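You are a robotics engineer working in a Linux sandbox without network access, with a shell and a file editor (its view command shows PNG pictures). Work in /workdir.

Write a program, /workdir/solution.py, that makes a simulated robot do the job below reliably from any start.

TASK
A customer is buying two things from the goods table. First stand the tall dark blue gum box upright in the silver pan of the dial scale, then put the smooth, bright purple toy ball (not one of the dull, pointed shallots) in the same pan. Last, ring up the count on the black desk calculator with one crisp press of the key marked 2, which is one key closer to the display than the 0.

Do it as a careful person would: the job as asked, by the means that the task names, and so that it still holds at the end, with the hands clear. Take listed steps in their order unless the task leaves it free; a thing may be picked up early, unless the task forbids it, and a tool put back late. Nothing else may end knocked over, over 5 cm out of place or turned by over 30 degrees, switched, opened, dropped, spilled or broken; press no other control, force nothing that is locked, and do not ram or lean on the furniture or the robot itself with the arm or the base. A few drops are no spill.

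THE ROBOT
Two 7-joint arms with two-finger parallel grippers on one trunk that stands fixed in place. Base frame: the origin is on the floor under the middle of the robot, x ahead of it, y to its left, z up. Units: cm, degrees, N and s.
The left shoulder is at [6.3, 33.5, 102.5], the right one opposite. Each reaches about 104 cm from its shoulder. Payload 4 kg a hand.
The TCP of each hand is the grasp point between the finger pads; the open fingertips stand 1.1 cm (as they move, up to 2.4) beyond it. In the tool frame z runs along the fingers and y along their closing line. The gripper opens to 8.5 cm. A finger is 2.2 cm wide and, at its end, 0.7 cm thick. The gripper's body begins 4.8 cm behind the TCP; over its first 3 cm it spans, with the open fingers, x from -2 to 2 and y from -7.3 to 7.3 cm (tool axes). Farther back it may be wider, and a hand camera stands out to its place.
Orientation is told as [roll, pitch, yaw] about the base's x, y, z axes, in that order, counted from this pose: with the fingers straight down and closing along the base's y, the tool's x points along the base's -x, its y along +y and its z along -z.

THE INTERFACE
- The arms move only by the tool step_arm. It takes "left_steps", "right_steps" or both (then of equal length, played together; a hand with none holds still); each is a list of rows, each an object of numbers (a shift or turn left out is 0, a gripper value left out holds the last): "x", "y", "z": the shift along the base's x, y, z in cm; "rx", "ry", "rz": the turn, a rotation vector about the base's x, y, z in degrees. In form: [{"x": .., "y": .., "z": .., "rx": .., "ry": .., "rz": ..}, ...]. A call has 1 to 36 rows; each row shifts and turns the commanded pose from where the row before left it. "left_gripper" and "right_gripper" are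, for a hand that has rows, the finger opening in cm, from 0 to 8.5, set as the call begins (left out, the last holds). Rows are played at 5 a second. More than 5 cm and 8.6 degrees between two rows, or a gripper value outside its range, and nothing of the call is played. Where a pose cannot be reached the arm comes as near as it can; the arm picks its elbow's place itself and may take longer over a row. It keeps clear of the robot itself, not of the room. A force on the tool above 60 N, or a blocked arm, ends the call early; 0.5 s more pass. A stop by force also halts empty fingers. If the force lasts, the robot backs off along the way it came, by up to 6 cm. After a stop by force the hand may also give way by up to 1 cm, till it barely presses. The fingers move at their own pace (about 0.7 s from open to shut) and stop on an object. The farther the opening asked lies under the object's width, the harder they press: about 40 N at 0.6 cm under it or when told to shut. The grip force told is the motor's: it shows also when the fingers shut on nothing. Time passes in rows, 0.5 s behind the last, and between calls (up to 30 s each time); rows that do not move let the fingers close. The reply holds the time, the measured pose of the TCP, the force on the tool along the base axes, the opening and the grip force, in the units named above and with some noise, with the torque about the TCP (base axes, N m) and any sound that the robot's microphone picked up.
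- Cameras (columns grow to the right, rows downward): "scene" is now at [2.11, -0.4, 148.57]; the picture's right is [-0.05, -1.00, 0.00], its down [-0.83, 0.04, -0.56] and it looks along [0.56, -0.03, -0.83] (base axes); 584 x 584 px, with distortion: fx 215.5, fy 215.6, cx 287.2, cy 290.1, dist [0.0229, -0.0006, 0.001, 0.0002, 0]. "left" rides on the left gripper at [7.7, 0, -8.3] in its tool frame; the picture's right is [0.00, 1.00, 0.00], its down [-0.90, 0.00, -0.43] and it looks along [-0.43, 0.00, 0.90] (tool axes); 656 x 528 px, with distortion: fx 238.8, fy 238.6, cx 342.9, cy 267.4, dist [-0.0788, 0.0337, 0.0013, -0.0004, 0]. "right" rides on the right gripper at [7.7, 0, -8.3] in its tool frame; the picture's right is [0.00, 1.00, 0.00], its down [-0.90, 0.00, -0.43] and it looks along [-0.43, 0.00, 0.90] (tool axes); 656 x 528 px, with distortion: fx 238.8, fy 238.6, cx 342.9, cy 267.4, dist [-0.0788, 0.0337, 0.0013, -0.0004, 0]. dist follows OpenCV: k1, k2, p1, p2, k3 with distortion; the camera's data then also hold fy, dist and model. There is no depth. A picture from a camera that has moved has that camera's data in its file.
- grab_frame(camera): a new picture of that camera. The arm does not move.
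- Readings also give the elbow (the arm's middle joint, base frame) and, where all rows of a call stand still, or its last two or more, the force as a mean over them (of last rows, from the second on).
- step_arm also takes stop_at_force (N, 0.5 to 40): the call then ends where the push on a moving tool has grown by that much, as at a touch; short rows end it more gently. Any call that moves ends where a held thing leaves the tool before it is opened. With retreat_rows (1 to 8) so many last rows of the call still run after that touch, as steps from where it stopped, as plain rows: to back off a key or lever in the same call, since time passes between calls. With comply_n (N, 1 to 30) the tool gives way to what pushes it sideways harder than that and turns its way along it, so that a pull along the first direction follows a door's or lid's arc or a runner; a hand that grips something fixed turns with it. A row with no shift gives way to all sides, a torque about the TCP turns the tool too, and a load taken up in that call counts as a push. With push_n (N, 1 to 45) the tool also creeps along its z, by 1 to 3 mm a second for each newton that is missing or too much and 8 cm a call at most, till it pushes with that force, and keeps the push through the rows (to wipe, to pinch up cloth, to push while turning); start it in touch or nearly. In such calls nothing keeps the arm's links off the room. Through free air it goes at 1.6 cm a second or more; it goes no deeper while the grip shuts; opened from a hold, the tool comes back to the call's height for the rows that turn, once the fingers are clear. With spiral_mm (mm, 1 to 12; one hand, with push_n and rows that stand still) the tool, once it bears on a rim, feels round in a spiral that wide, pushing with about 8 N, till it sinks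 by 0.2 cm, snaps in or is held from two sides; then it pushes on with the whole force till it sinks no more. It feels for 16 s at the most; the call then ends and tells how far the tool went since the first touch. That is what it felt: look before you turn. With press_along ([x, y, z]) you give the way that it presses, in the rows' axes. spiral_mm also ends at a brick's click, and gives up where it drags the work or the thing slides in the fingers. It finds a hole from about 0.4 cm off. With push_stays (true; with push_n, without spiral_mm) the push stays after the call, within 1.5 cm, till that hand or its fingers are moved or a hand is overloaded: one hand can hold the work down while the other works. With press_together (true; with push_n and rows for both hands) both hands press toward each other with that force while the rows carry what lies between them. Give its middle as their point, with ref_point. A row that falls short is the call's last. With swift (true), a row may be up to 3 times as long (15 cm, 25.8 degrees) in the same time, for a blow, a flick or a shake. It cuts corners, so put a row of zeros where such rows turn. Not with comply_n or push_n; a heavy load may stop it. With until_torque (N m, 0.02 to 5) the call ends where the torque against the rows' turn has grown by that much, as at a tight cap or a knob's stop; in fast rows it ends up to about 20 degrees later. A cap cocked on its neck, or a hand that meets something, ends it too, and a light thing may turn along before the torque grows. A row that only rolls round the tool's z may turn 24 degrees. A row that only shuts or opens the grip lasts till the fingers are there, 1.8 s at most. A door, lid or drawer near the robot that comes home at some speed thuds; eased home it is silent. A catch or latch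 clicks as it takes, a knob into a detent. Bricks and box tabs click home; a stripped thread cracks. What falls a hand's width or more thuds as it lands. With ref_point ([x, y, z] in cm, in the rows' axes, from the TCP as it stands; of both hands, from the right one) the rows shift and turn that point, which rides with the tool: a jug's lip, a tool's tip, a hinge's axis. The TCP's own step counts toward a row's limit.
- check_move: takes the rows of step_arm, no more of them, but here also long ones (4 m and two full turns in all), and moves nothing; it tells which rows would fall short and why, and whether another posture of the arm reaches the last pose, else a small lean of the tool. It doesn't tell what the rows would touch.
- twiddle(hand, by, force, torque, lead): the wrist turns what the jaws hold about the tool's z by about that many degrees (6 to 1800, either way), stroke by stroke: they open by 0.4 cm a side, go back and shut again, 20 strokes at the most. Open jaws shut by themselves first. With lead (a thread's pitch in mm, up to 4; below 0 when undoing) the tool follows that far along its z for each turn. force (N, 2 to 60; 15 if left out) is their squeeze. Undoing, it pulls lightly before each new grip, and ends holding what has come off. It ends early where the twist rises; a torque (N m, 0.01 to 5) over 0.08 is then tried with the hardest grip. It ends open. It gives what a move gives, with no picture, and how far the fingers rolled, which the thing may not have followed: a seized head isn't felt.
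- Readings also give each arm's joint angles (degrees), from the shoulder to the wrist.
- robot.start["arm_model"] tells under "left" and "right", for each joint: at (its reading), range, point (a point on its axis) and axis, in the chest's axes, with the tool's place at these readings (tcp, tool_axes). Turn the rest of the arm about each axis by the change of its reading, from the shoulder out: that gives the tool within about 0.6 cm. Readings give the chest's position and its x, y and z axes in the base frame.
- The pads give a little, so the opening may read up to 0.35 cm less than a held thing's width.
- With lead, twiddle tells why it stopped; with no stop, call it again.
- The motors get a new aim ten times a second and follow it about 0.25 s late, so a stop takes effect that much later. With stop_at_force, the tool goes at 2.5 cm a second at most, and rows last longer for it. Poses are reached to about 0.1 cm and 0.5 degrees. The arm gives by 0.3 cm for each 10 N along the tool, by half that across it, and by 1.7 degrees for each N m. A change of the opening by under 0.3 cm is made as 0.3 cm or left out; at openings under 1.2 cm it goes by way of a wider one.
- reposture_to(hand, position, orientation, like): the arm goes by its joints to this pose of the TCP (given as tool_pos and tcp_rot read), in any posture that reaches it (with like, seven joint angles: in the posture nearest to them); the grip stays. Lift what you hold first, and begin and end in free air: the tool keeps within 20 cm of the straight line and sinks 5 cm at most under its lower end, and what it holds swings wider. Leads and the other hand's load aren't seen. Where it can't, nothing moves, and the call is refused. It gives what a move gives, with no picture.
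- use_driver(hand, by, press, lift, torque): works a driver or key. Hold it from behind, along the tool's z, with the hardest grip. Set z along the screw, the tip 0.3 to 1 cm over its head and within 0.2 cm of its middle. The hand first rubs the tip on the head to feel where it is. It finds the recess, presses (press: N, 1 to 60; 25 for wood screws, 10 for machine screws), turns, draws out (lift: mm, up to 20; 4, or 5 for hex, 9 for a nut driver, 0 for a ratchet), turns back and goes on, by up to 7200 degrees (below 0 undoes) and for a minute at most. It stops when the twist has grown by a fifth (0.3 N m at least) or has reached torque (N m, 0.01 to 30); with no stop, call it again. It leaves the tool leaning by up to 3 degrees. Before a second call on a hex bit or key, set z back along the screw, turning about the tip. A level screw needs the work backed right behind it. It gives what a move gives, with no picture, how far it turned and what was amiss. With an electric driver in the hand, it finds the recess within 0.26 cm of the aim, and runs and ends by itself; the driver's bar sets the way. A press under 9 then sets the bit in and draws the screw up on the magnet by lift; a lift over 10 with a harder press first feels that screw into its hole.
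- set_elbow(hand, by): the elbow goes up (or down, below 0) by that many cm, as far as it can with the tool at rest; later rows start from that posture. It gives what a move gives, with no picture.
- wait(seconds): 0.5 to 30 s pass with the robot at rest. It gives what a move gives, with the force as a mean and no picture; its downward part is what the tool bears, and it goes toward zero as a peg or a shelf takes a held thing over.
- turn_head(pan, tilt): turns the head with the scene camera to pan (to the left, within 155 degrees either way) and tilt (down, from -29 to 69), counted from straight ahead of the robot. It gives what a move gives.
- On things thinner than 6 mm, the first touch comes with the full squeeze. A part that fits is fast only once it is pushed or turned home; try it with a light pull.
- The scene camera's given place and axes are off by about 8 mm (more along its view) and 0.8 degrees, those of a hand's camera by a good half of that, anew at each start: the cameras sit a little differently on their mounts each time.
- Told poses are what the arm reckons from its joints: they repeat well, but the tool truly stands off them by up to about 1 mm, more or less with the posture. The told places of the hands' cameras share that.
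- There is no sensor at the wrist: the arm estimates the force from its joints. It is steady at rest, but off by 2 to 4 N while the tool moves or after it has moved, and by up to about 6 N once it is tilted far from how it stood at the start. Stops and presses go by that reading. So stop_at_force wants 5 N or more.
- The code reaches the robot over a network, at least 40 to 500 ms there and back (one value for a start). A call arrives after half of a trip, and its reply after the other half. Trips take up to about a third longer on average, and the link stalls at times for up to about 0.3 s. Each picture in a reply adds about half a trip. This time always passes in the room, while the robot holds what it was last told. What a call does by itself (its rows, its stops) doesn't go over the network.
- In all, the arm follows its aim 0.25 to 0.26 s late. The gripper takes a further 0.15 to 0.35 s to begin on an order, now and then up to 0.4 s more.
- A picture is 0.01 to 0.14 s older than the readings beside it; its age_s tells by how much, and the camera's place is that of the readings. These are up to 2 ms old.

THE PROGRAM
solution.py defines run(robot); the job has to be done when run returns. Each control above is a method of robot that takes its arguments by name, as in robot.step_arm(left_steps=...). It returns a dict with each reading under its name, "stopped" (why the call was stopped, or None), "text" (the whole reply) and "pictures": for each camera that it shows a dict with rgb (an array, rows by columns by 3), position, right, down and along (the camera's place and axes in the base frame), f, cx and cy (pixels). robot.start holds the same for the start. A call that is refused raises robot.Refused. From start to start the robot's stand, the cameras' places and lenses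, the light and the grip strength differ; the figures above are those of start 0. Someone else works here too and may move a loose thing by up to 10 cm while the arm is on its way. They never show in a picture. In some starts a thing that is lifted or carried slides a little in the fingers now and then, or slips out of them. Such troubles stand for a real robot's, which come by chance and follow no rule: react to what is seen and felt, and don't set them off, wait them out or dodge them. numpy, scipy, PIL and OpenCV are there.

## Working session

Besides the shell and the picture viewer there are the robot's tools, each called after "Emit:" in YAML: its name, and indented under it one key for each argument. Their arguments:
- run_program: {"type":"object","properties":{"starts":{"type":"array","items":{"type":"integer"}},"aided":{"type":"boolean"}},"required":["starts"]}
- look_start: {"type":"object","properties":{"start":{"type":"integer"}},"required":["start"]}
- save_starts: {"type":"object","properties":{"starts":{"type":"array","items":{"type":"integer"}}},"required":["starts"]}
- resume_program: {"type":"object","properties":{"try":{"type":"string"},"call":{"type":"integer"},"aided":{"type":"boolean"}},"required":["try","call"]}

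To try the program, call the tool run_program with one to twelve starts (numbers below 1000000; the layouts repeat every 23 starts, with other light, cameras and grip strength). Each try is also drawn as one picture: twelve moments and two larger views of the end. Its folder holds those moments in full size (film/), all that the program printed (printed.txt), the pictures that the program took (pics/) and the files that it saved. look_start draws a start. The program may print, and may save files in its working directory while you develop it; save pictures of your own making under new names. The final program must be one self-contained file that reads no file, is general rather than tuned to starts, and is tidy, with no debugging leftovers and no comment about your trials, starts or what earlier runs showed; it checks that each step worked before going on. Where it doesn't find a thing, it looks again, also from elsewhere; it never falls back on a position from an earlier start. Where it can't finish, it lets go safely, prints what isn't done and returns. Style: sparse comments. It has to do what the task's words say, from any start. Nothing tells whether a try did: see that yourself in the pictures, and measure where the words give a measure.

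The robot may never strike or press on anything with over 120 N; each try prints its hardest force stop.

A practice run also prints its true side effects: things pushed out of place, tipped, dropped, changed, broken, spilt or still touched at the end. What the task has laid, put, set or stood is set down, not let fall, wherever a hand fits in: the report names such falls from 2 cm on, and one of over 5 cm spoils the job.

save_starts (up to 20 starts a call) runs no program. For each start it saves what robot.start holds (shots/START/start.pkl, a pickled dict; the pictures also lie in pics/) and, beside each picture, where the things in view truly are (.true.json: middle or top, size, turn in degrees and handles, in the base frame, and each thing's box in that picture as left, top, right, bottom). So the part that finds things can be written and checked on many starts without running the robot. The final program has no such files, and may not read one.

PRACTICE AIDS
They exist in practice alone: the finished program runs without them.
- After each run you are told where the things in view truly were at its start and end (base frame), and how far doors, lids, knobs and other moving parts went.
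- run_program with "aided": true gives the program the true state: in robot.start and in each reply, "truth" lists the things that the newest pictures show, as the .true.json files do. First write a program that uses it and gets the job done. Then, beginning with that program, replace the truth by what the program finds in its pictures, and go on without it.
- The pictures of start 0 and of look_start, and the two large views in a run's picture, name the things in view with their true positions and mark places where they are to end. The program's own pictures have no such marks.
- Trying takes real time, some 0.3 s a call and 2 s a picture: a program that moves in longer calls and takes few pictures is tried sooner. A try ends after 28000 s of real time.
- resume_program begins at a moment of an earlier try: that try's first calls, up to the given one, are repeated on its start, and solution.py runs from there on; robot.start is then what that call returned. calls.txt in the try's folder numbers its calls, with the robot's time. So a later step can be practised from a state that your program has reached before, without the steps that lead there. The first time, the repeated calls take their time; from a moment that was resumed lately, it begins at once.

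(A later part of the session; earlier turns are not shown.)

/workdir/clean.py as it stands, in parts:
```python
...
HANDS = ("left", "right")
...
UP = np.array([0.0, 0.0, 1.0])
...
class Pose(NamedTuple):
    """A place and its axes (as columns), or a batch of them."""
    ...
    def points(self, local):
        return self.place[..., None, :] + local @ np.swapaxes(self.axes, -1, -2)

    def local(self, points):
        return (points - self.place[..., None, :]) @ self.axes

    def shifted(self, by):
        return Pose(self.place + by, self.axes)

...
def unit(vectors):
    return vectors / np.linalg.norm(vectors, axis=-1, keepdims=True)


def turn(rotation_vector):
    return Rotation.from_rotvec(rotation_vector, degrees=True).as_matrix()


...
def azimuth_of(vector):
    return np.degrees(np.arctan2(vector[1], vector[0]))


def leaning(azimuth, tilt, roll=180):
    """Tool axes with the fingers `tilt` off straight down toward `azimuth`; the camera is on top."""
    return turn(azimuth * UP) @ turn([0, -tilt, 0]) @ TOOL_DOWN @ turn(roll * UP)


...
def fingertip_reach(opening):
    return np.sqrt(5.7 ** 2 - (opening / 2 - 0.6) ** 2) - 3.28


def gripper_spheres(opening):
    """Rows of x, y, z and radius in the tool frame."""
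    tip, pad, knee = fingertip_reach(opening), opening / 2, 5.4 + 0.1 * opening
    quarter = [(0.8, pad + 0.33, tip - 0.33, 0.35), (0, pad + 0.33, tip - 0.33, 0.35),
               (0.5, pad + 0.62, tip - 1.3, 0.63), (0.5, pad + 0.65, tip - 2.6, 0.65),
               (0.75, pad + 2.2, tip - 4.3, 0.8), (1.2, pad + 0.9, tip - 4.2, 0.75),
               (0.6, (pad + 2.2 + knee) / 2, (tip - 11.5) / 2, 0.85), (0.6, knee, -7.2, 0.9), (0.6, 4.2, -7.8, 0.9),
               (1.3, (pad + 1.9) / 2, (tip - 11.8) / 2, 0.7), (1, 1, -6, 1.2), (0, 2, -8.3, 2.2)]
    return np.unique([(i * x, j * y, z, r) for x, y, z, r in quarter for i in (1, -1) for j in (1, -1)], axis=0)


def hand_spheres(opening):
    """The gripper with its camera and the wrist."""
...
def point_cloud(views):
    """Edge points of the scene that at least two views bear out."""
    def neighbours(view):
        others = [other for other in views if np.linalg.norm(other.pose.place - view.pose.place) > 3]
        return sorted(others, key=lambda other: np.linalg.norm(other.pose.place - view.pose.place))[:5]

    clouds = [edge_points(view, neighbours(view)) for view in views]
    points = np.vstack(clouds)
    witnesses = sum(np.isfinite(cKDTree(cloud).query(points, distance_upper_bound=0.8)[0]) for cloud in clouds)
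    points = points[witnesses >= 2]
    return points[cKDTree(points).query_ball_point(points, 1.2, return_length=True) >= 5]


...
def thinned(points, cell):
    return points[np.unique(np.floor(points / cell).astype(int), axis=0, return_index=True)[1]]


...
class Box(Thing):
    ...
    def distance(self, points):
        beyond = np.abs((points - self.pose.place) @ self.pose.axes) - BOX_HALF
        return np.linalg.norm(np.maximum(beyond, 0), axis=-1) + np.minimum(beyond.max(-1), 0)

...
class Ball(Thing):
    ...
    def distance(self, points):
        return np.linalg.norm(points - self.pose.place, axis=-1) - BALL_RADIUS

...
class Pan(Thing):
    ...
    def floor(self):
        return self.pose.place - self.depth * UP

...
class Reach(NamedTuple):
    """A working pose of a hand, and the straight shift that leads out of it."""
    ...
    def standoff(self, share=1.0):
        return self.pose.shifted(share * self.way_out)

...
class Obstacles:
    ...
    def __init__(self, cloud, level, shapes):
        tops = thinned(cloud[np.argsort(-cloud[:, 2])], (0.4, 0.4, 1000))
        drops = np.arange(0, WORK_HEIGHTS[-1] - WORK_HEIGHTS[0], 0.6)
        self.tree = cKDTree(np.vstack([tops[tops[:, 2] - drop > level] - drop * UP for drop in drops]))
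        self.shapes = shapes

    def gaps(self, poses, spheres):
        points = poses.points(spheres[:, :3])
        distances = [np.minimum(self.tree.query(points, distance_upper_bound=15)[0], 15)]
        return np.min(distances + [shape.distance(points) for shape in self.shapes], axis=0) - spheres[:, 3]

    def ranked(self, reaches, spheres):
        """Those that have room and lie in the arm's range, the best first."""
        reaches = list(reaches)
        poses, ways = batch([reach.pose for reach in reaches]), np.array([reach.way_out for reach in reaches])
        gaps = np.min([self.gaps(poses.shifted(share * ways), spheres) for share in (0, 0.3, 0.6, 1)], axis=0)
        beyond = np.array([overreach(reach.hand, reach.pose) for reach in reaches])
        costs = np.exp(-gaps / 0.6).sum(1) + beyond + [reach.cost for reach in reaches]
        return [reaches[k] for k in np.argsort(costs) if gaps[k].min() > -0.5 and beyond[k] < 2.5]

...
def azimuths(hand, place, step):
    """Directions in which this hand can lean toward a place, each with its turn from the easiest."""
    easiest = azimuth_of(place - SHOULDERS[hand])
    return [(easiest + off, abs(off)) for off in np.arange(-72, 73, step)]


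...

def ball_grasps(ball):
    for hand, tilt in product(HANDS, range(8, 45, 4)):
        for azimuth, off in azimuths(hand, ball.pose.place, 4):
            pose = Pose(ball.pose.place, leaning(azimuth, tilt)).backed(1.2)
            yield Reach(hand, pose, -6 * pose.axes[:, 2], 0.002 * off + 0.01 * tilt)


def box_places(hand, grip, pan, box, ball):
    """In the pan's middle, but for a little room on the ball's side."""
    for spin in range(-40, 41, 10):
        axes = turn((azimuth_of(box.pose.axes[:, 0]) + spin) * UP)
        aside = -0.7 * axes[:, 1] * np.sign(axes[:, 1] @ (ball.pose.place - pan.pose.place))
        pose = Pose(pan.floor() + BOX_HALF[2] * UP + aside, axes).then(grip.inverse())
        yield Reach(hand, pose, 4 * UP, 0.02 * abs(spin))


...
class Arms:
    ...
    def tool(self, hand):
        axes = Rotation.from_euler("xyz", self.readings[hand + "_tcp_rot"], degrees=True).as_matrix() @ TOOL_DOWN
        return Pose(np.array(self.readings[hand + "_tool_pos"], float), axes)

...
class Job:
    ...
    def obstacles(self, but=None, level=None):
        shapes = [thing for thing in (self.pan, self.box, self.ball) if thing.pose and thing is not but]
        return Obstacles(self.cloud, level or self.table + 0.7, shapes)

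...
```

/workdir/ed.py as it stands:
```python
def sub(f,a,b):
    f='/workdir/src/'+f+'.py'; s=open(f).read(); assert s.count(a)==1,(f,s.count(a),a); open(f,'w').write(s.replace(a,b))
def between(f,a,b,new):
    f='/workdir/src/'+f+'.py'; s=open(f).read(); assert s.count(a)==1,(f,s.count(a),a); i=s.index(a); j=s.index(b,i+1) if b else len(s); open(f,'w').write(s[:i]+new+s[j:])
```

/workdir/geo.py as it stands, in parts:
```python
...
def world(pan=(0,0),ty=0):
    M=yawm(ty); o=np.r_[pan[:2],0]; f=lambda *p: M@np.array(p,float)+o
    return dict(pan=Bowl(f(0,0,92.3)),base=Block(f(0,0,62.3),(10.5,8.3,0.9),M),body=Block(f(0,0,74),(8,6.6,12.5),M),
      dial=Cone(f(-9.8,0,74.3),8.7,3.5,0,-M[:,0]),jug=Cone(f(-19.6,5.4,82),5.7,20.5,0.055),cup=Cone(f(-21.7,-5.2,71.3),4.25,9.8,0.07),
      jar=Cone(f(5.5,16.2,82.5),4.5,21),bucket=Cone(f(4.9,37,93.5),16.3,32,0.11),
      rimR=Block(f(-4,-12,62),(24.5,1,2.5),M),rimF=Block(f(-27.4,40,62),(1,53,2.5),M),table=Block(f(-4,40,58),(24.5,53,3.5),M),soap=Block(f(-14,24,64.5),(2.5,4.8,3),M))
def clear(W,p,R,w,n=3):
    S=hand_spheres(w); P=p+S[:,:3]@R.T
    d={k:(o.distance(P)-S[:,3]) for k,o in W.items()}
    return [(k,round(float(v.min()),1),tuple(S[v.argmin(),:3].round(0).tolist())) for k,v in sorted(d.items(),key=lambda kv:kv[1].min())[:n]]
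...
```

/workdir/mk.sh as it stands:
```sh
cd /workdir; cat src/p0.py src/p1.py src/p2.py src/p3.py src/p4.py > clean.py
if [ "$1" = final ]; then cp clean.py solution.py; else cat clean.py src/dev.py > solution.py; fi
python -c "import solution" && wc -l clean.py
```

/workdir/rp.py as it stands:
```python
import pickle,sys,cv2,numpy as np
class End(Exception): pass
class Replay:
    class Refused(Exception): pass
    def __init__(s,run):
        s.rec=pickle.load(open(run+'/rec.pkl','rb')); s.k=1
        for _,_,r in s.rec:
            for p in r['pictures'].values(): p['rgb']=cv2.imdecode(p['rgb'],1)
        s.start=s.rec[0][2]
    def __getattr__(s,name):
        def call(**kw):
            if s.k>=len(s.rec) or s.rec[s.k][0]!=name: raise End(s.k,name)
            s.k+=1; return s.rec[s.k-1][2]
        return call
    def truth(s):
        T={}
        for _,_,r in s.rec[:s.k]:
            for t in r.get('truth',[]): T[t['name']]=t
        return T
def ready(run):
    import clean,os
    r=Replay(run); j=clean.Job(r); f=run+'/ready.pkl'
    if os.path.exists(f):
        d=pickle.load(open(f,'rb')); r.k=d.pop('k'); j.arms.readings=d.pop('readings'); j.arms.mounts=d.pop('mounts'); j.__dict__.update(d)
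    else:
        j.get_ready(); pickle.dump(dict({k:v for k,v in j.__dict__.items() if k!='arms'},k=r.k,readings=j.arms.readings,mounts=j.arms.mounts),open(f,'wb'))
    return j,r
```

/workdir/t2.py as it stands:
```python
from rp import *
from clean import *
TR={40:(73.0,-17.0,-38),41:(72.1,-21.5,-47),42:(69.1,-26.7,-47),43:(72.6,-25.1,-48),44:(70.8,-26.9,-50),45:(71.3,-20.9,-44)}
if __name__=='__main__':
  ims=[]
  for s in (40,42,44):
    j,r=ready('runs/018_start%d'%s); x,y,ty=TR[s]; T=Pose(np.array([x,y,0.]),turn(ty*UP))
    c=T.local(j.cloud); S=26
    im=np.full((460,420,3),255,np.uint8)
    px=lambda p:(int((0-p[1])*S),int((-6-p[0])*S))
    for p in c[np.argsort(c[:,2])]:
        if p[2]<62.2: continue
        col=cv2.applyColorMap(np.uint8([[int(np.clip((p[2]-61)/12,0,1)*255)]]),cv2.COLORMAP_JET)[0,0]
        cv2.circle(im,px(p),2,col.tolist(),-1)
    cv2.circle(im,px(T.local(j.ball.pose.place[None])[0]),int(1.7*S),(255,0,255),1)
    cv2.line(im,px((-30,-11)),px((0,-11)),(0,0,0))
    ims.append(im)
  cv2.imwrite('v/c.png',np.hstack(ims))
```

View /workdir/v/c.png

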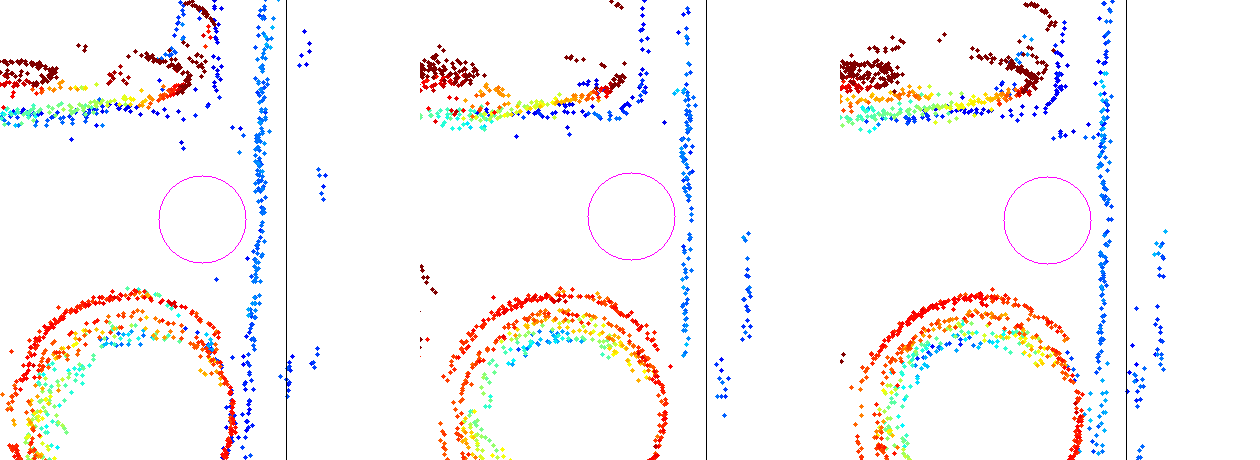

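```bash
cd /workdir && cat > t3.py <<'E'
from rp import *
from clean import *
B={40:(57.1,-14.2,-38),41:(56.7,-16.4,-47),42:(53.7,-21.6,-47),43:(57.3,-19.7,-48),44:(55.6,-21.0,-50),45:(55.6,-16.6,-44)}
def rimreach(p,w,s,op=4.3):
    x,y,ty=B[s]; T=Pose(np.array([x,y,0.]),turn(ty*UP)); best=-9
    E=np.array([(i*1.1,j*(op/2+t),fingertip_reach(op)-d) for i in(1,-1) for j in(1,-1) for t in (0,.7) for d in np.arange(0,4,.05)])
    for sh in np.linspace(0,1,60):
        q=T.local(p.shifted(sh*w).points(E)); q=q[q[:,2]<64.5]
        if len(q): best=max(best,(-q[:,1]).max())
    return best
if __name__=='__main__':
 for s in B:
    r=Replay('runs/018_start%d'%s); a=Arms(r)
    for n,kw,rep in r.rec:
        if n=='step_arm' and kw.get('stop_at_force')==8:
            h='left' if 'left_steps' in kw else 'right'; a.readings=rep; p=a.tool(h)
            if p.place[2]<68: print(s,h,bool(rep['stopped']),'%.2f'%rimreach(p,-6*p.axes[:,2],s),rep[h+'_ft_force'],rep[h+'_wrist_torque'])
E
python t3.py
```

```text
40 right True 2.80 [-0.2, 0.9, -1.0] [-0.12, -0.13, -0.19]
40 left True 2.93 [-1.3, 2.8, 1.5] [-0.39, -0.16, 0.21]
40 right True 2.79 [-1.3, 0.4, -0.8] [-0.15, -0.19, -0.44]
40 right True 3.08 [-1.7, 0.6, 0.3] [-0.22, -0.2, -0.27]
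41 right False 2.39 [-0.4, 0.2, 1.6] [-0.1, 0.09, -0.17]
42 right True 2.84 [-0.5, -0.7, 2.2] [0.0, -0.14, 0.07]
42 right False 2.29 [-0.6, -1.4, -0.3] [0.47, -0.23, 0.13]
43 right False 2.39 [0.0, -0.9, 0.9] [0.01, -0.07, 0.05]
44 right False 2.33 [0.3, -0.3, 1.2] [-0.13, 0.0, 0.27]
45 right False 2.40 [-0.6, 1.6, -1.6] [0.06, 0.03, -0.03]
```

```bash
cd /workdir && python - <<'E'
from ed import *
sub('p0','''    quarter = [(0.8, pad + 0.33, tip - 0.33, 0.35), (0, pad + 0.33, tip - 0.33, 0.35),
               (0.5''','''    quarter = [(0.8, pad + 0.33, tip - back, 0.35) for back in (0.33, 0.8, 1.75, 2.2)]
    quarter += [(0, pad + 0.33, tip - 0.33, 0.35), (0.5''')
between('p0','    quarter += [(0, pad','    return np.unique([(i','''    quarter += [(0, pad + 0.33, tip - 0.33, 0.35), (0.5, pad + 0.62, tip - 1.3, 0.63),
                (0.5, pad + 0.65, tip - 2.6, 0.65), (0.75, pad + 2.2, tip - 4.3, 0.8), (1.2, pad + 0.9, tip - 4.2, 0.75),
                (0.6, (pad + 2.2 + knee) / 2, (tip - 11.5) / 2, 0.85), (0.6, knee, -7.2, 0.9), (0.6, 4.2, -7.8, 0.9),
                (1.3, (pad + 1.9) / 2, (tip - 11.8) / 2, 0.7), (1, 1, -6, 1.2), (0, 2, -8.3, 2.2)]
''')
sub('p3','(0.4, 0.4, 1000))','(0.4, 0.4, 1000)) + 0.4 * UP')
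between('p3','def ball_grasps(','def box_places(','''def ball_grasps(ball):
    """Near the fingertips, and a little off the pads' middle if that gives more room."""
    for hand, tilt in product(HANDS, range(8, 45, 4)):
        for azimuth, off in azimuths(hand, ball.pose.place, 4):
            axes = leaning(azimuth, tilt)
            for aside, steepness in product((0, 0.35), (0, 1)):
                pose = Pose(ball.pose.place + axes @ (aside, 0, -1.2), axes)
                yield Reach(hand, pose, 6 * unit(steepness * UP - axes[:, 2]), 0.002 * off + 0.01 * tilt + aside)


''')
sub('p3','for share in (0, 0.3, 0.6, 1)]','for share in (0, 0.2, 0.4, 0.7, 1)]')
E
sh mk.sh; cat > t4.py <<'E'
from rp import *
from clean import *
from t3 import rimreach,B
from t2 import TR
import geo,time
for s in B:
    j,r=ready('runs/018_start%d'%s); W=geo.world(TR[s][:2],TR[s][2]); W.pop('table'); W.pop('rimR')
    for thing,gen,op in ((j.box,box_grasps,7.0),(j.ball,ball_grasps,4.3)):
        t=time.time(); ob=j.obstacles(but=thing); sp=hand_spheres(op); o=ob.ranked(gen(thing),sp); q=o[0]
        g=np.min([ob.gaps(q.standoff(sh),sp) for sh in (0,.2,.4,.7,1)],0); k=g.argmin()
        tr={}
        for sh in (0,.3,.6,1):
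            for n,d,_ in geo.clear(W,*q.standoff(sh),op,4): tr[n]=min(tr.get(n,9),d)
        print(s,len(o),q.hand[0],'z%.1f az %.0f tilt %.0f'%(q.pose.place[2],azimuth_of(q.pose.axes[:,2])-TR[s][2],np.degrees(np.arccos(-q.pose.axes[2,2]))),'up %.1f'%q.way_out[2],'gap',g.min().round(2),sp[k,:3].round(0),sorted(tr.items(),key=lambda x:x[1])[:3],*(['rim %.2f'%rimreach(q.pose,q.way_out,s)] if op<5 else []),'%.1fs'%(time.time()-t))
        j.box.pose=Pose(j.pan.floor()+8.25*UP,j.box.pose.axes)
E
python t4.py
```

```text
1072 clean.py
40 27 l z72.5 az 2 tilt 62 up 8.5 gap 0.6 [-1.  6. -7.] [('jug', 1.7), ('dial', 4.0), ('bucket', 4.2)] 0.1s
40 186 r z64.6 az 103 tilt 36 up 5.7 gap -0.22 [-0. -3. -0.] [('dial', 0.3), ('base', 0.6), ('cup', 0.8)] rim 2.48 3.7s
41 27 l z72.7 az 3 tilt 56 up 8.5 gap 0.74 [-1.  6. -7.] [('jug', 1.4), ('dial', 4.0), ('soap', 4.1)] 0.2s
41 174 r z64.9 az 98 tilt 36 up 5.7 gap 0.02 [-0. -3. -0.] [('cup', 0.5), ('base', 0.6), ('dial', 0.6)] rim 1.92 3.7s
42 36 l z72.9 az 3 tilt 56 up 8.5 gap 0.8 [-1.  6. -7.] [('jug', 1.2), ('dial', 3.9), ('soap', 4.2)] 0.2s
42 209 r z64.8 az 101 tilt 32 up 5.8 gap -0.1 [-0. -3. -0.] [('dial', 0.3), ('base', 0.6), ('cup', 0.9)] rim 2.28 3.0s
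43 26 l z72.9 az 4 tilt 62 up 8.5 gap 0.12 [-1.  6. -7.] [('jug', 1.3), ('dial', 3.9), ('soap', 4.5)] 0.2s
43 119 r z64.6 az 91 tilt 40 up 5.6 gap -0.27 [-0.  3. -0.] [('cup', 0.5), ('base', 0.6), ('dial', 1.9)] rim 2.32 2.5s
44 30 l z72.7 az 4 tilt 62 up 8.5 gap -0.14 [-1.  6. -7.] [('jug', 1.2), ('dial', 3.8), ('soap', 4.4)] 0.2s
44 219 r z64.8 az 100 tilt 32 up 5.8 gap -0.02 [-0. -3. -0.] [('dial', 0.3), ('cup', 0.6), ('base', 0.7)] rim 2.07 3.5s
45 11 l z72.6 az 3 tilt 68 up 8.5 gap -0.45 [ 1.  4. -3.] [('jug', 1.4), ('dial', 3.9), ('soap', 4.0)] 0.2s
45 176 r z64.7 az 99 tilt 40 up 5.6 gap -0.11 [-0. -3. -0.] [('base', 0.6), ('cup', 0.9), ('dial', 1.1)] rim 2.36 3.9s
```

```bash
cd /workdir && cat > t5.py <<'E'
from rp import *
from clean import *
from t3 import rimreach,B
from t2 import TR
import geo,time
for s in (40,43,45):
    j,r=ready('runs/018_start%d'%s); W=geo.world(TR[s][:2],TR[s][2]); W.pop('table'); W.pop('rimR')
    T=Pose(np.r_[TR[s][:2],0.],turn(TR[s][2]*UP))
    if s==45:
        c=j.cloud; d=j.box.distance(c); k=(d<6)&(c[:,2]>70)&(T.local(c)[:,0]<-8); print(T.local(c[k]).round(1).tolist()[:12],k.sum())
    j.box.pose=Pose(j.pan.floor()+8.25*UP,j.box.pose.axes)
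    ob=j.obstacles(but=j.ball); sp=hand_spheres(4.3)
    for az,tilt in ((93,20),(93,26),(98,26),(93,32),(98,32),(98,40)):
        ax=leaning(TR[s][2]+az,tilt); q=Reach('right',Pose(j.ball.pose.place+ax@(.35,0,-1.2),ax),6*unit(UP-ax[:,2]),0)
        g=np.min([ob.gaps(q.standoff(sh),sp) for sh in (0,.2,.4,.7,1)],0)
        parts={'tip':sp[:,2]>-1,'knu':(sp[:,2]<=-1)&(sp[:,2]>-8.5),'cam':(sp[:,2]<=-8.5)&(sp[:,0]>4),'wr':(sp[:,2]<=-8.5)&(sp[:,0]<=4)}
        print(s,az,tilt,*['%s %.1f/%.1f(%+d)'%(n,g[m].min(),np.exp(-g[m]/.6).sum(),sp[m][g[m].argmin(),1]) for n,m in parts.items()],[x[:2] for x in geo.clear(W,*q.pose,4.3,3)],'rim %.2f'%rimreach(q.pose,q.way_out,s))
E
python t5.py
```

```text
40 93 20 tip -0.1/14.9(-2) knu -0.7/10.6(-4) cam 1.7/0.1(+3) wr 3.2/0.0(+0) [('cup', -0.6), ('dial', -0.1), ('base', 0.6)] rim 1.53
40 93 26 tip -0.2/15.2(-2) knu -0.7/7.5(-4) cam 2.1/0.0(+3) wr 4.0/0.0(+0) [('cup', -0.3), ('dial', 0.6), ('base', 0.6)] rim 1.70
40 98 26 tip -0.2/14.9(-2) knu -0.3/6.4(-4) cam 1.9/0.1(+3) wr 3.6/0.0(+0) [('cup', -0.0), ('dial', 0.4), ('base', 0.6)] rim 1.93
40 93 32 tip -0.2/15.6(-2) knu -0.4/5.4(-4) cam 3.0/0.0(+3) wr 4.7/0.0(+0) [('cup', -0.1), ('base', 0.6), ('dial', 1.7)] rim 1.91
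40 98 32 tip -0.2/15.2(-2) knu 0.0/4.4(-4) cam 2.7/0.0(+3) wr 4.4/0.0(+0) [('cup', 0.3), ('base', 0.6), ('dial', 1.3)] rim 2.14
40 98 40 tip -0.2/15.9(-2) knu -0.1/4.0(+3) cam 3.8/0.0(+0) wr 5.5/0.0(+0) [('base', 0.6), ('cup', 0.7), ('body', 1.9)] rim 2.43
43 93 20 tip -0.3/16.3(+2) knu -0.5/16.2(-4) cam -1.4/14.2(+3) wr 1.7/0.1(+0) [('cup', -0.5), ('dial', 0.0), ('base', 0.7)] rim 1.38
43 93 26 tip -0.3/15.9(+2) knu -0.4/10.1(-4) cam -0.9/5.7(+3) wr 2.9/0.0(+0) [('cup', -0.3), ('base', 0.7), ('dial', 0.8)] rim 1.53
43 98 26 tip -0.3/16.0(+2) knu -0.4/9.6(+3) cam -1.2/8.3(+3) wr 2.6/0.0(+0) [('cup', 0.1), ('dial', 0.6), ('base', 0.7)] rim 1.77
43 93 32 tip -0.3/16.1(+2) knu -0.3/6.8(-4) cam 0.9/0.5(+3) wr 4.0/0.0(+0) [('cup', 0.0), ('base', 0.7), ('dial', 1.6)] rim 1.69
43 98 32 tip -0.3/15.7(+2) knu -0.2/6.5(+3) cam 0.6/0.6(+3) wr 3.7/0.0(+0) [('cup', 0.4), ('base', 0.7), ('dial', 1.2)] rim 1.92
43 98 40 tip -0.2/15.8(+2) knu -0.1/4.9(+4) cam 1.2/0.2(+0) wr 5.1/0.0(+0) [('base', 0.7), ('cup', 0.8), ('dial', 1.8)] rim 2.18
[[-11.1, 15.1, 81.7], [-11.1, 15.3, 81.5], [-10.9, 15.5, 81.3], [-11.5, 14.7, 81.8], [-11.1, 15.5, 81.3]] 5
45 93 20 tip 0.1/9.7(-2) knu -0.6/12.4(-4) cam 1.5/0.2(+0) wr 2.8/0.0(+0) [('cup', -0.4), ('dial', -0.0), ('base', 0.6)] rim 1.47
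45 93 26 tip 0.1/9.8(+2) knu -0.6/8.4(-4) cam 2.2/0.0(+3) wr 3.6/0.0(+0) [('cup', -0.2), ('base', 0.6), ('dial', 0.7)] rim 1.61
45 98 26 tip 0.1/9.4(-2) knu -0.4/8.3(+4) cam 2.1/0.0(+3) wr 3.3/0.0(+0) [('cup', 0.2), ('dial', 0.6), ('base', 0.6)] rim 1.84
45 93 32 tip 0.1/10.1(+2) knu -0.4/6.2(-4) cam 3.1/0.0(+3) wr 4.6/0.0(+0) [('cup', 0.1), ('base', 0.6), ('dial', 1.8)] rim 1.80
45 98 32 tip 0.1/9.8(+2) knu -0.0/5.6(+4) cam 2.9/0.0(+3) wr 4.3/0.0(+0) [('cup', 0.5), ('base', 0.6), ('dial', 1.4)] rim 2.04
45 98 40 tip -0.1/10.4(-2) knu 0.2/4.1(+3) cam 3.4/0.0(+0) wr 5.4/0.0(+0) [('base', 0.6), ('cup', 0.9), ('dial', 2.0)] rim 2.31
```

```bash
cd /workdir && python - <<'E'
from ed import *
sub('p3','(0.4, 0.4, 1000)) + 0.4 * UP','(0.4, 0.4, 1000))')
sub('p3','- drop * UP for drop in drops]))','- drop * UP for drop in drops]) + 0.4 * UP)')
E
sh mk.sh; python t4.py | grep " r z"; cat > t6.py <<'E'
from rp import *
from clean import *
from t2 import TR
import geo
from scipy.sparse.csgraph import connected_components
from scipy.sparse import coo_matrix
for s in TR:
    j,r=ready('runs/018_start%d'%s); T=Pose(np.r_[TR[s][:2],0.],turn(TR[s][2]*UP)); c=T.local(j.cloud)
    W=geo.world(); d=np.min([o.distance(c) for o in W.values()],0)
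    n=cKDTree(c).query_ball_point(c,2.0,return_length=True)
    area=(c[:,0]>-45)&(c[:,0]<12)&(c[:,1]>-25)&(c[:,1]<45)&(c[:,2]>66)
    gh=area&(d>1.5)
    pr=cKDTree(c[gh]).query_pairs(2.0,output_type='ndarray'); _,lab=connected_components(coo_matrix((np.ones(len(pr)),pr.T),shape=(gh.sum(),)*2),directed=False)
    print(s,[(*c[gh][lab==k].mean(0).round().astype(int).tolist(),int(n[gh][lab==k].max())) for k in range(lab.max()+1)])
    print('   real n pct',{k:np.percentile(n[area&(o.distance(c)<1)],[10,50]).astype(int).tolist() for k,o in W.items() if k in('jug','cup','jar','bucket','dial')})
E
python t6.py
```

```text
1072 clean.py
40 186 r z64.6 az 103 tilt 36 up 5.7 gap -0.22 [-0. -3. -0.] [('dial', 0.3), ('base', 0.6), ('cup', 0.8)] rim 2.48 3.1s
41 174 r z64.9 az 98 tilt 36 up 5.7 gap 0.02 [-0. -3. -0.] [('cup', 0.5), ('base', 0.6), ('dial', 0.6)] rim 1.92 3.4s
42 209 r z64.8 az 101 tilt 32 up 5.8 gap -0.1 [-0. -3. -0.] [('dial', 0.3), ('base', 0.6), ('cup', 0.9)] rim 2.28 3.0s
43 119 r z64.6 az 91 tilt 40 up 5.6 gap -0.27 [-0.  3. -0.] [('cup', 0.5), ('base', 0.6), ('dial', 1.9)] rim 2.32 2.7s
44 219 r z64.8 az 100 tilt 32 up 5.8 gap -0.02 [-0. -3. -0.] [('dial', 0.3), ('cup', 0.6), ('base', 0.7)] rim 2.07 3.5s
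45 176 r z64.7 az 99 tilt 40 up 5.6 gap -0.11 [-0. -3. -0.] [('base', 0.6), ('cup', 0.9), ('dial', 1.1)] rim 2.36 3.6s
40 [(-12, 30, 67, 38), (-27, 3, 68, 14), (-27, 4, 77, 105), (-16, 11, 73, 44), (-12, 9, 81, 69), (10, -15, 86, 10), (-15, 28, 69, 114), (-20, 12, 76, 57), (-15, 25, 69, 53), (-5, 11, 70, 5)]
   real n pct {'dial': [16, 43], 'jug': [36, 74], 'cup': [46, 80], 'jar': [12, 20], 'bucket': [16, 33]}
41 [(-12, 27, 69, 166), (-27, 3, 77, 72), (-26, 2, 68, 11), (-11, 5, 67, 21), (-13, 9, 82, 107), (-7, 13, 87, 8), (-25, -7, 73, 31), (-15, 23, 69, 68), (-5, 11, 70, 21)]
   real n pct {'dial': [26, 48], 'jug': [40, 83], 'cup': [47, 90], 'jar': [16, 20], 'bucket': [10, 19]}
42 [(-43, 19, 85, 5), (-27, 3, 77, 137), (-12, 24, 69, 70), (-14, 28, 69, 119), (-13, 8, 81, 120), (-26, -2, 70, 23)]
   real n pct {'dial': [32, 61], 'jug': [59, 91], 'cup': [46, 81], 'jar': [12, 12], 'bucket': [12, 22]}
43 [(-14, 25, 69, 170), (-27, 2, 69, 12), (-27, 3, 77, 116), (-33, 28, 66, 5), (-13, 30, 69, 80), (-13, 9, 81, 94), (-5, -8, 74, 14), (-5, 16, 83, 5), (-29, 4, 87, 5)]Traceback (most recent call last):
  File "/workdir/t6.py", line 15, in <module>
    print('   real n pct',{k:np.percentile(n[area&(o.distance(c)<1)],[10,50]).astype(int).tolist() for k,o in W.items() if k in('jug','cup','jar','bucket','dial')})
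                             ~~~~~~~~~~~~~^^^^^^^^^^^^^^^^^^^^^^^^^^^^^^^^^^^
    return _quantile_unchecked(
        a, q, axis, out, overwrite_input, method, keepdims, weights)
    return _ureduce(a,
                    func=_quantile_ureduce_func,
    ...<5 lines>...
                    overwrite_input=overwrite_input,
                    method=method)
    r = func(a, **kwargs)
    result = _quantile(arr,
                       quantiles=q,
    ...<2 lines>...
                       out=out,
                       weights=wgt)
    previous = arr[previous_indexes]
               ~~~^^^^^^^^^^^^^^^^^^
IndexError: index 0 is out of bounds for axis 0 with size 0
```

```bash
cd /workdir && python - <<'E'
from ed import *
sub('p3','''        tops = thinned(''','''        cloud = cloud[cloud[:, 2] > level]
        cloud = cloud[cKDTree(cloud).query_ball_point(cloud, 1.0, return_length=True) >= 7]
        tops = thinned(''')
sub('p1','''    points = points[witnesses >= 2]
    return points[cKDTree(points).query_ball_point(points, 1.2, return_length=True) >= 5]
''','''    return points[witnesses >= 2]
''')
E
sh mk.sh; python t4.py
```

```text
1073 clean.py
40 27 l z72.5 az 2 tilt 62 up 8.5 gap 0.6 [-1.  6. -7.] [('jug', 1.7), ('dial', 4.0), ('bucket', 4.2)] 0.2s
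40 195 r z64.6 az 99 tilt 32 up 5.8 gap 0.07 [-0. -3. -0.] [('dial', 0.2), ('cup', 0.4), ('base', 0.6)] rim 2.18 3.0s
41 27 l z72.7 az 3 tilt 56 up 8.5 gap 0.74 [-1.  6. -7.] [('jug', 1.4), ('dial', 4.0), ('soap', 4.1)] 0.1s
41 176 r z64.9 az 98 tilt 36 up 5.7 gap 0.02 [-0. -3. -0.] [('cup', 0.5), ('base', 0.6), ('dial', 0.6)] rim 1.92 2.7s
42 54 l z72.9 az 3 tilt 62 up 8.5 gap 0.63 [-1.  6. -7.] [('jug', 1.3), ('dial', 3.9), ('soap', 4.5)] 0.2s
42 253 r z64.8 az 101 tilt 36 up 5.7 gap -0.2 [-0. -3. -0.] [('base', 0.6), ('dial', 0.7), ('cup', 1.0)] rim 2.39 2.9s
43 26 l z72.9 az 4 tilt 62 up 8.5 gap 0.12 [-1.  6. -7.] [('jug', 1.3), ('dial', 3.9), ('soap', 4.5)] 0.2s
43 241 r z64.8 az 103 tilt 36 up 5.7 gap -0.14 [-0. -3. -0.] [('dial', 0.3), ('base', 0.7), ('cup', 0.9)] rim 2.27 3.0s
44 30 l z72.7 az 4 tilt 62 up 8.5 gap -0.14 [-1.  6. -7.] [('jug', 1.2), ('dial', 3.8), ('soap', 4.4)] 0.2s
44 223 r z64.8 az 100 tilt 32 up 5.8 gap -0.02 [-0. -3. -0.] [('dial', 0.3), ('cup', 0.6), ('base', 0.7)] rim 2.07 3.7s
45 26 l z72.6 az 3 tilt 56 up 8.5 gap 0.66 [-1.  6. -7.] [('jug', 1.3), ('dial', 3.9), ('soap', 4.0)] 0.2s
45 177 r z64.7 az 99 tilt 40 up 5.6 gap -0.11 [-0. -3. -0.] [('base', 0.6), ('cup', 0.9), ('dial', 1.1)] rim 2.36 3.9s
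```

```bash
cd /workdir && python - <<'E'
from ed import *
sub('p3','costs = np.exp(-gaps / 0.6).sum(1) + beyond','crowding = np.exp(-gaps / 0.6)\n        costs = 2 * crowding.max(1) + 0.15 * crowding.sum(1) + beyond')
sub('p3','0.01 * tilt + aside)','0.01 * tilt + aside / 2)')
E
sh mk.sh; python t4.py
```

```text
1074 clean.py
40 27 l z72.5 az 2 tilt 62 up 8.5 gap 0.6 [-1.  6. -7.] [('jug', 1.7), ('dial', 4.0), ('bucket', 4.2)] 0.2s
40 195 r z64.6 az 99 tilt 32 up 5.8 gap 0.07 [-0. -3. -0.] [('dial', 0.2), ('cup', 0.4), ('base', 0.6)] rim 2.18 3.0s
41 27 l z72.7 az 3 tilt 56 up 8.5 gap 0.74 [-1.  6. -7.] [('jug', 1.4), ('dial', 4.0), ('soap', 4.1)] 0.1s
41 176 r z64.9 az 98 tilt 36 up 5.7 gap 0.02 [-0. -3. -0.] [('cup', 0.5), ('base', 0.6), ('dial', 0.6)] rim 1.92 2.7s
42 54 l z72.9 az 3 tilt 56 up 8.5 gap 0.8 [-1.  6. -7.] [('jug', 1.2), ('dial', 3.9), ('soap', 4.2)] 0.2s
42 253 r z64.7 az 93 tilt 44 up 5.6 gap 0.04 [-1.  4. -2.] [('base', 0.5), ('cup', 0.9), ('dial', 2.0)] rim 2.37 2.8s
43 26 l z72.9 az 4 tilt 56 up 8.5 gap 0.22 [-1.  6. -7.] [('jug', 1.3), ('dial', 3.9), ('soap', 4.2)] 0.2s
43 241 r z64.8 az 99 tilt 36 up 5.7 gap 0.06 [-0. -3. -0.] [('dial', 0.6), ('base', 0.7), ('cup', 0.7)] rim 2.09 2.9s
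44 30 l z72.7 az 4 tilt 62 up 8.5 gap -0.14 [-1.  6. -7.] [('jug', 1.2), ('dial', 3.8), ('soap', 4.4)] 0.2s
44 223 r z64.8 az 100 tilt 32 up 5.8 gap -0.02 [-0. -3. -0.] [('dial', 0.3), ('cup', 0.6), ('base', 0.7)] rim 2.07 3.5s
45 26 l z72.6 az 3 tilt 56 up 8.5 gap 0.66 [-1.  6. -7.] [('jug', 1.3), ('dial', 3.9), ('soap', 4.0)] 0.2s
45 177 r z64.7 az 95 tilt 40 up 5.6 gap 0.09 [-0. -3. -0.] [('base', 0.6), ('cup', 0.7), ('dial', 1.4)] rim 2.17 3.6s
```

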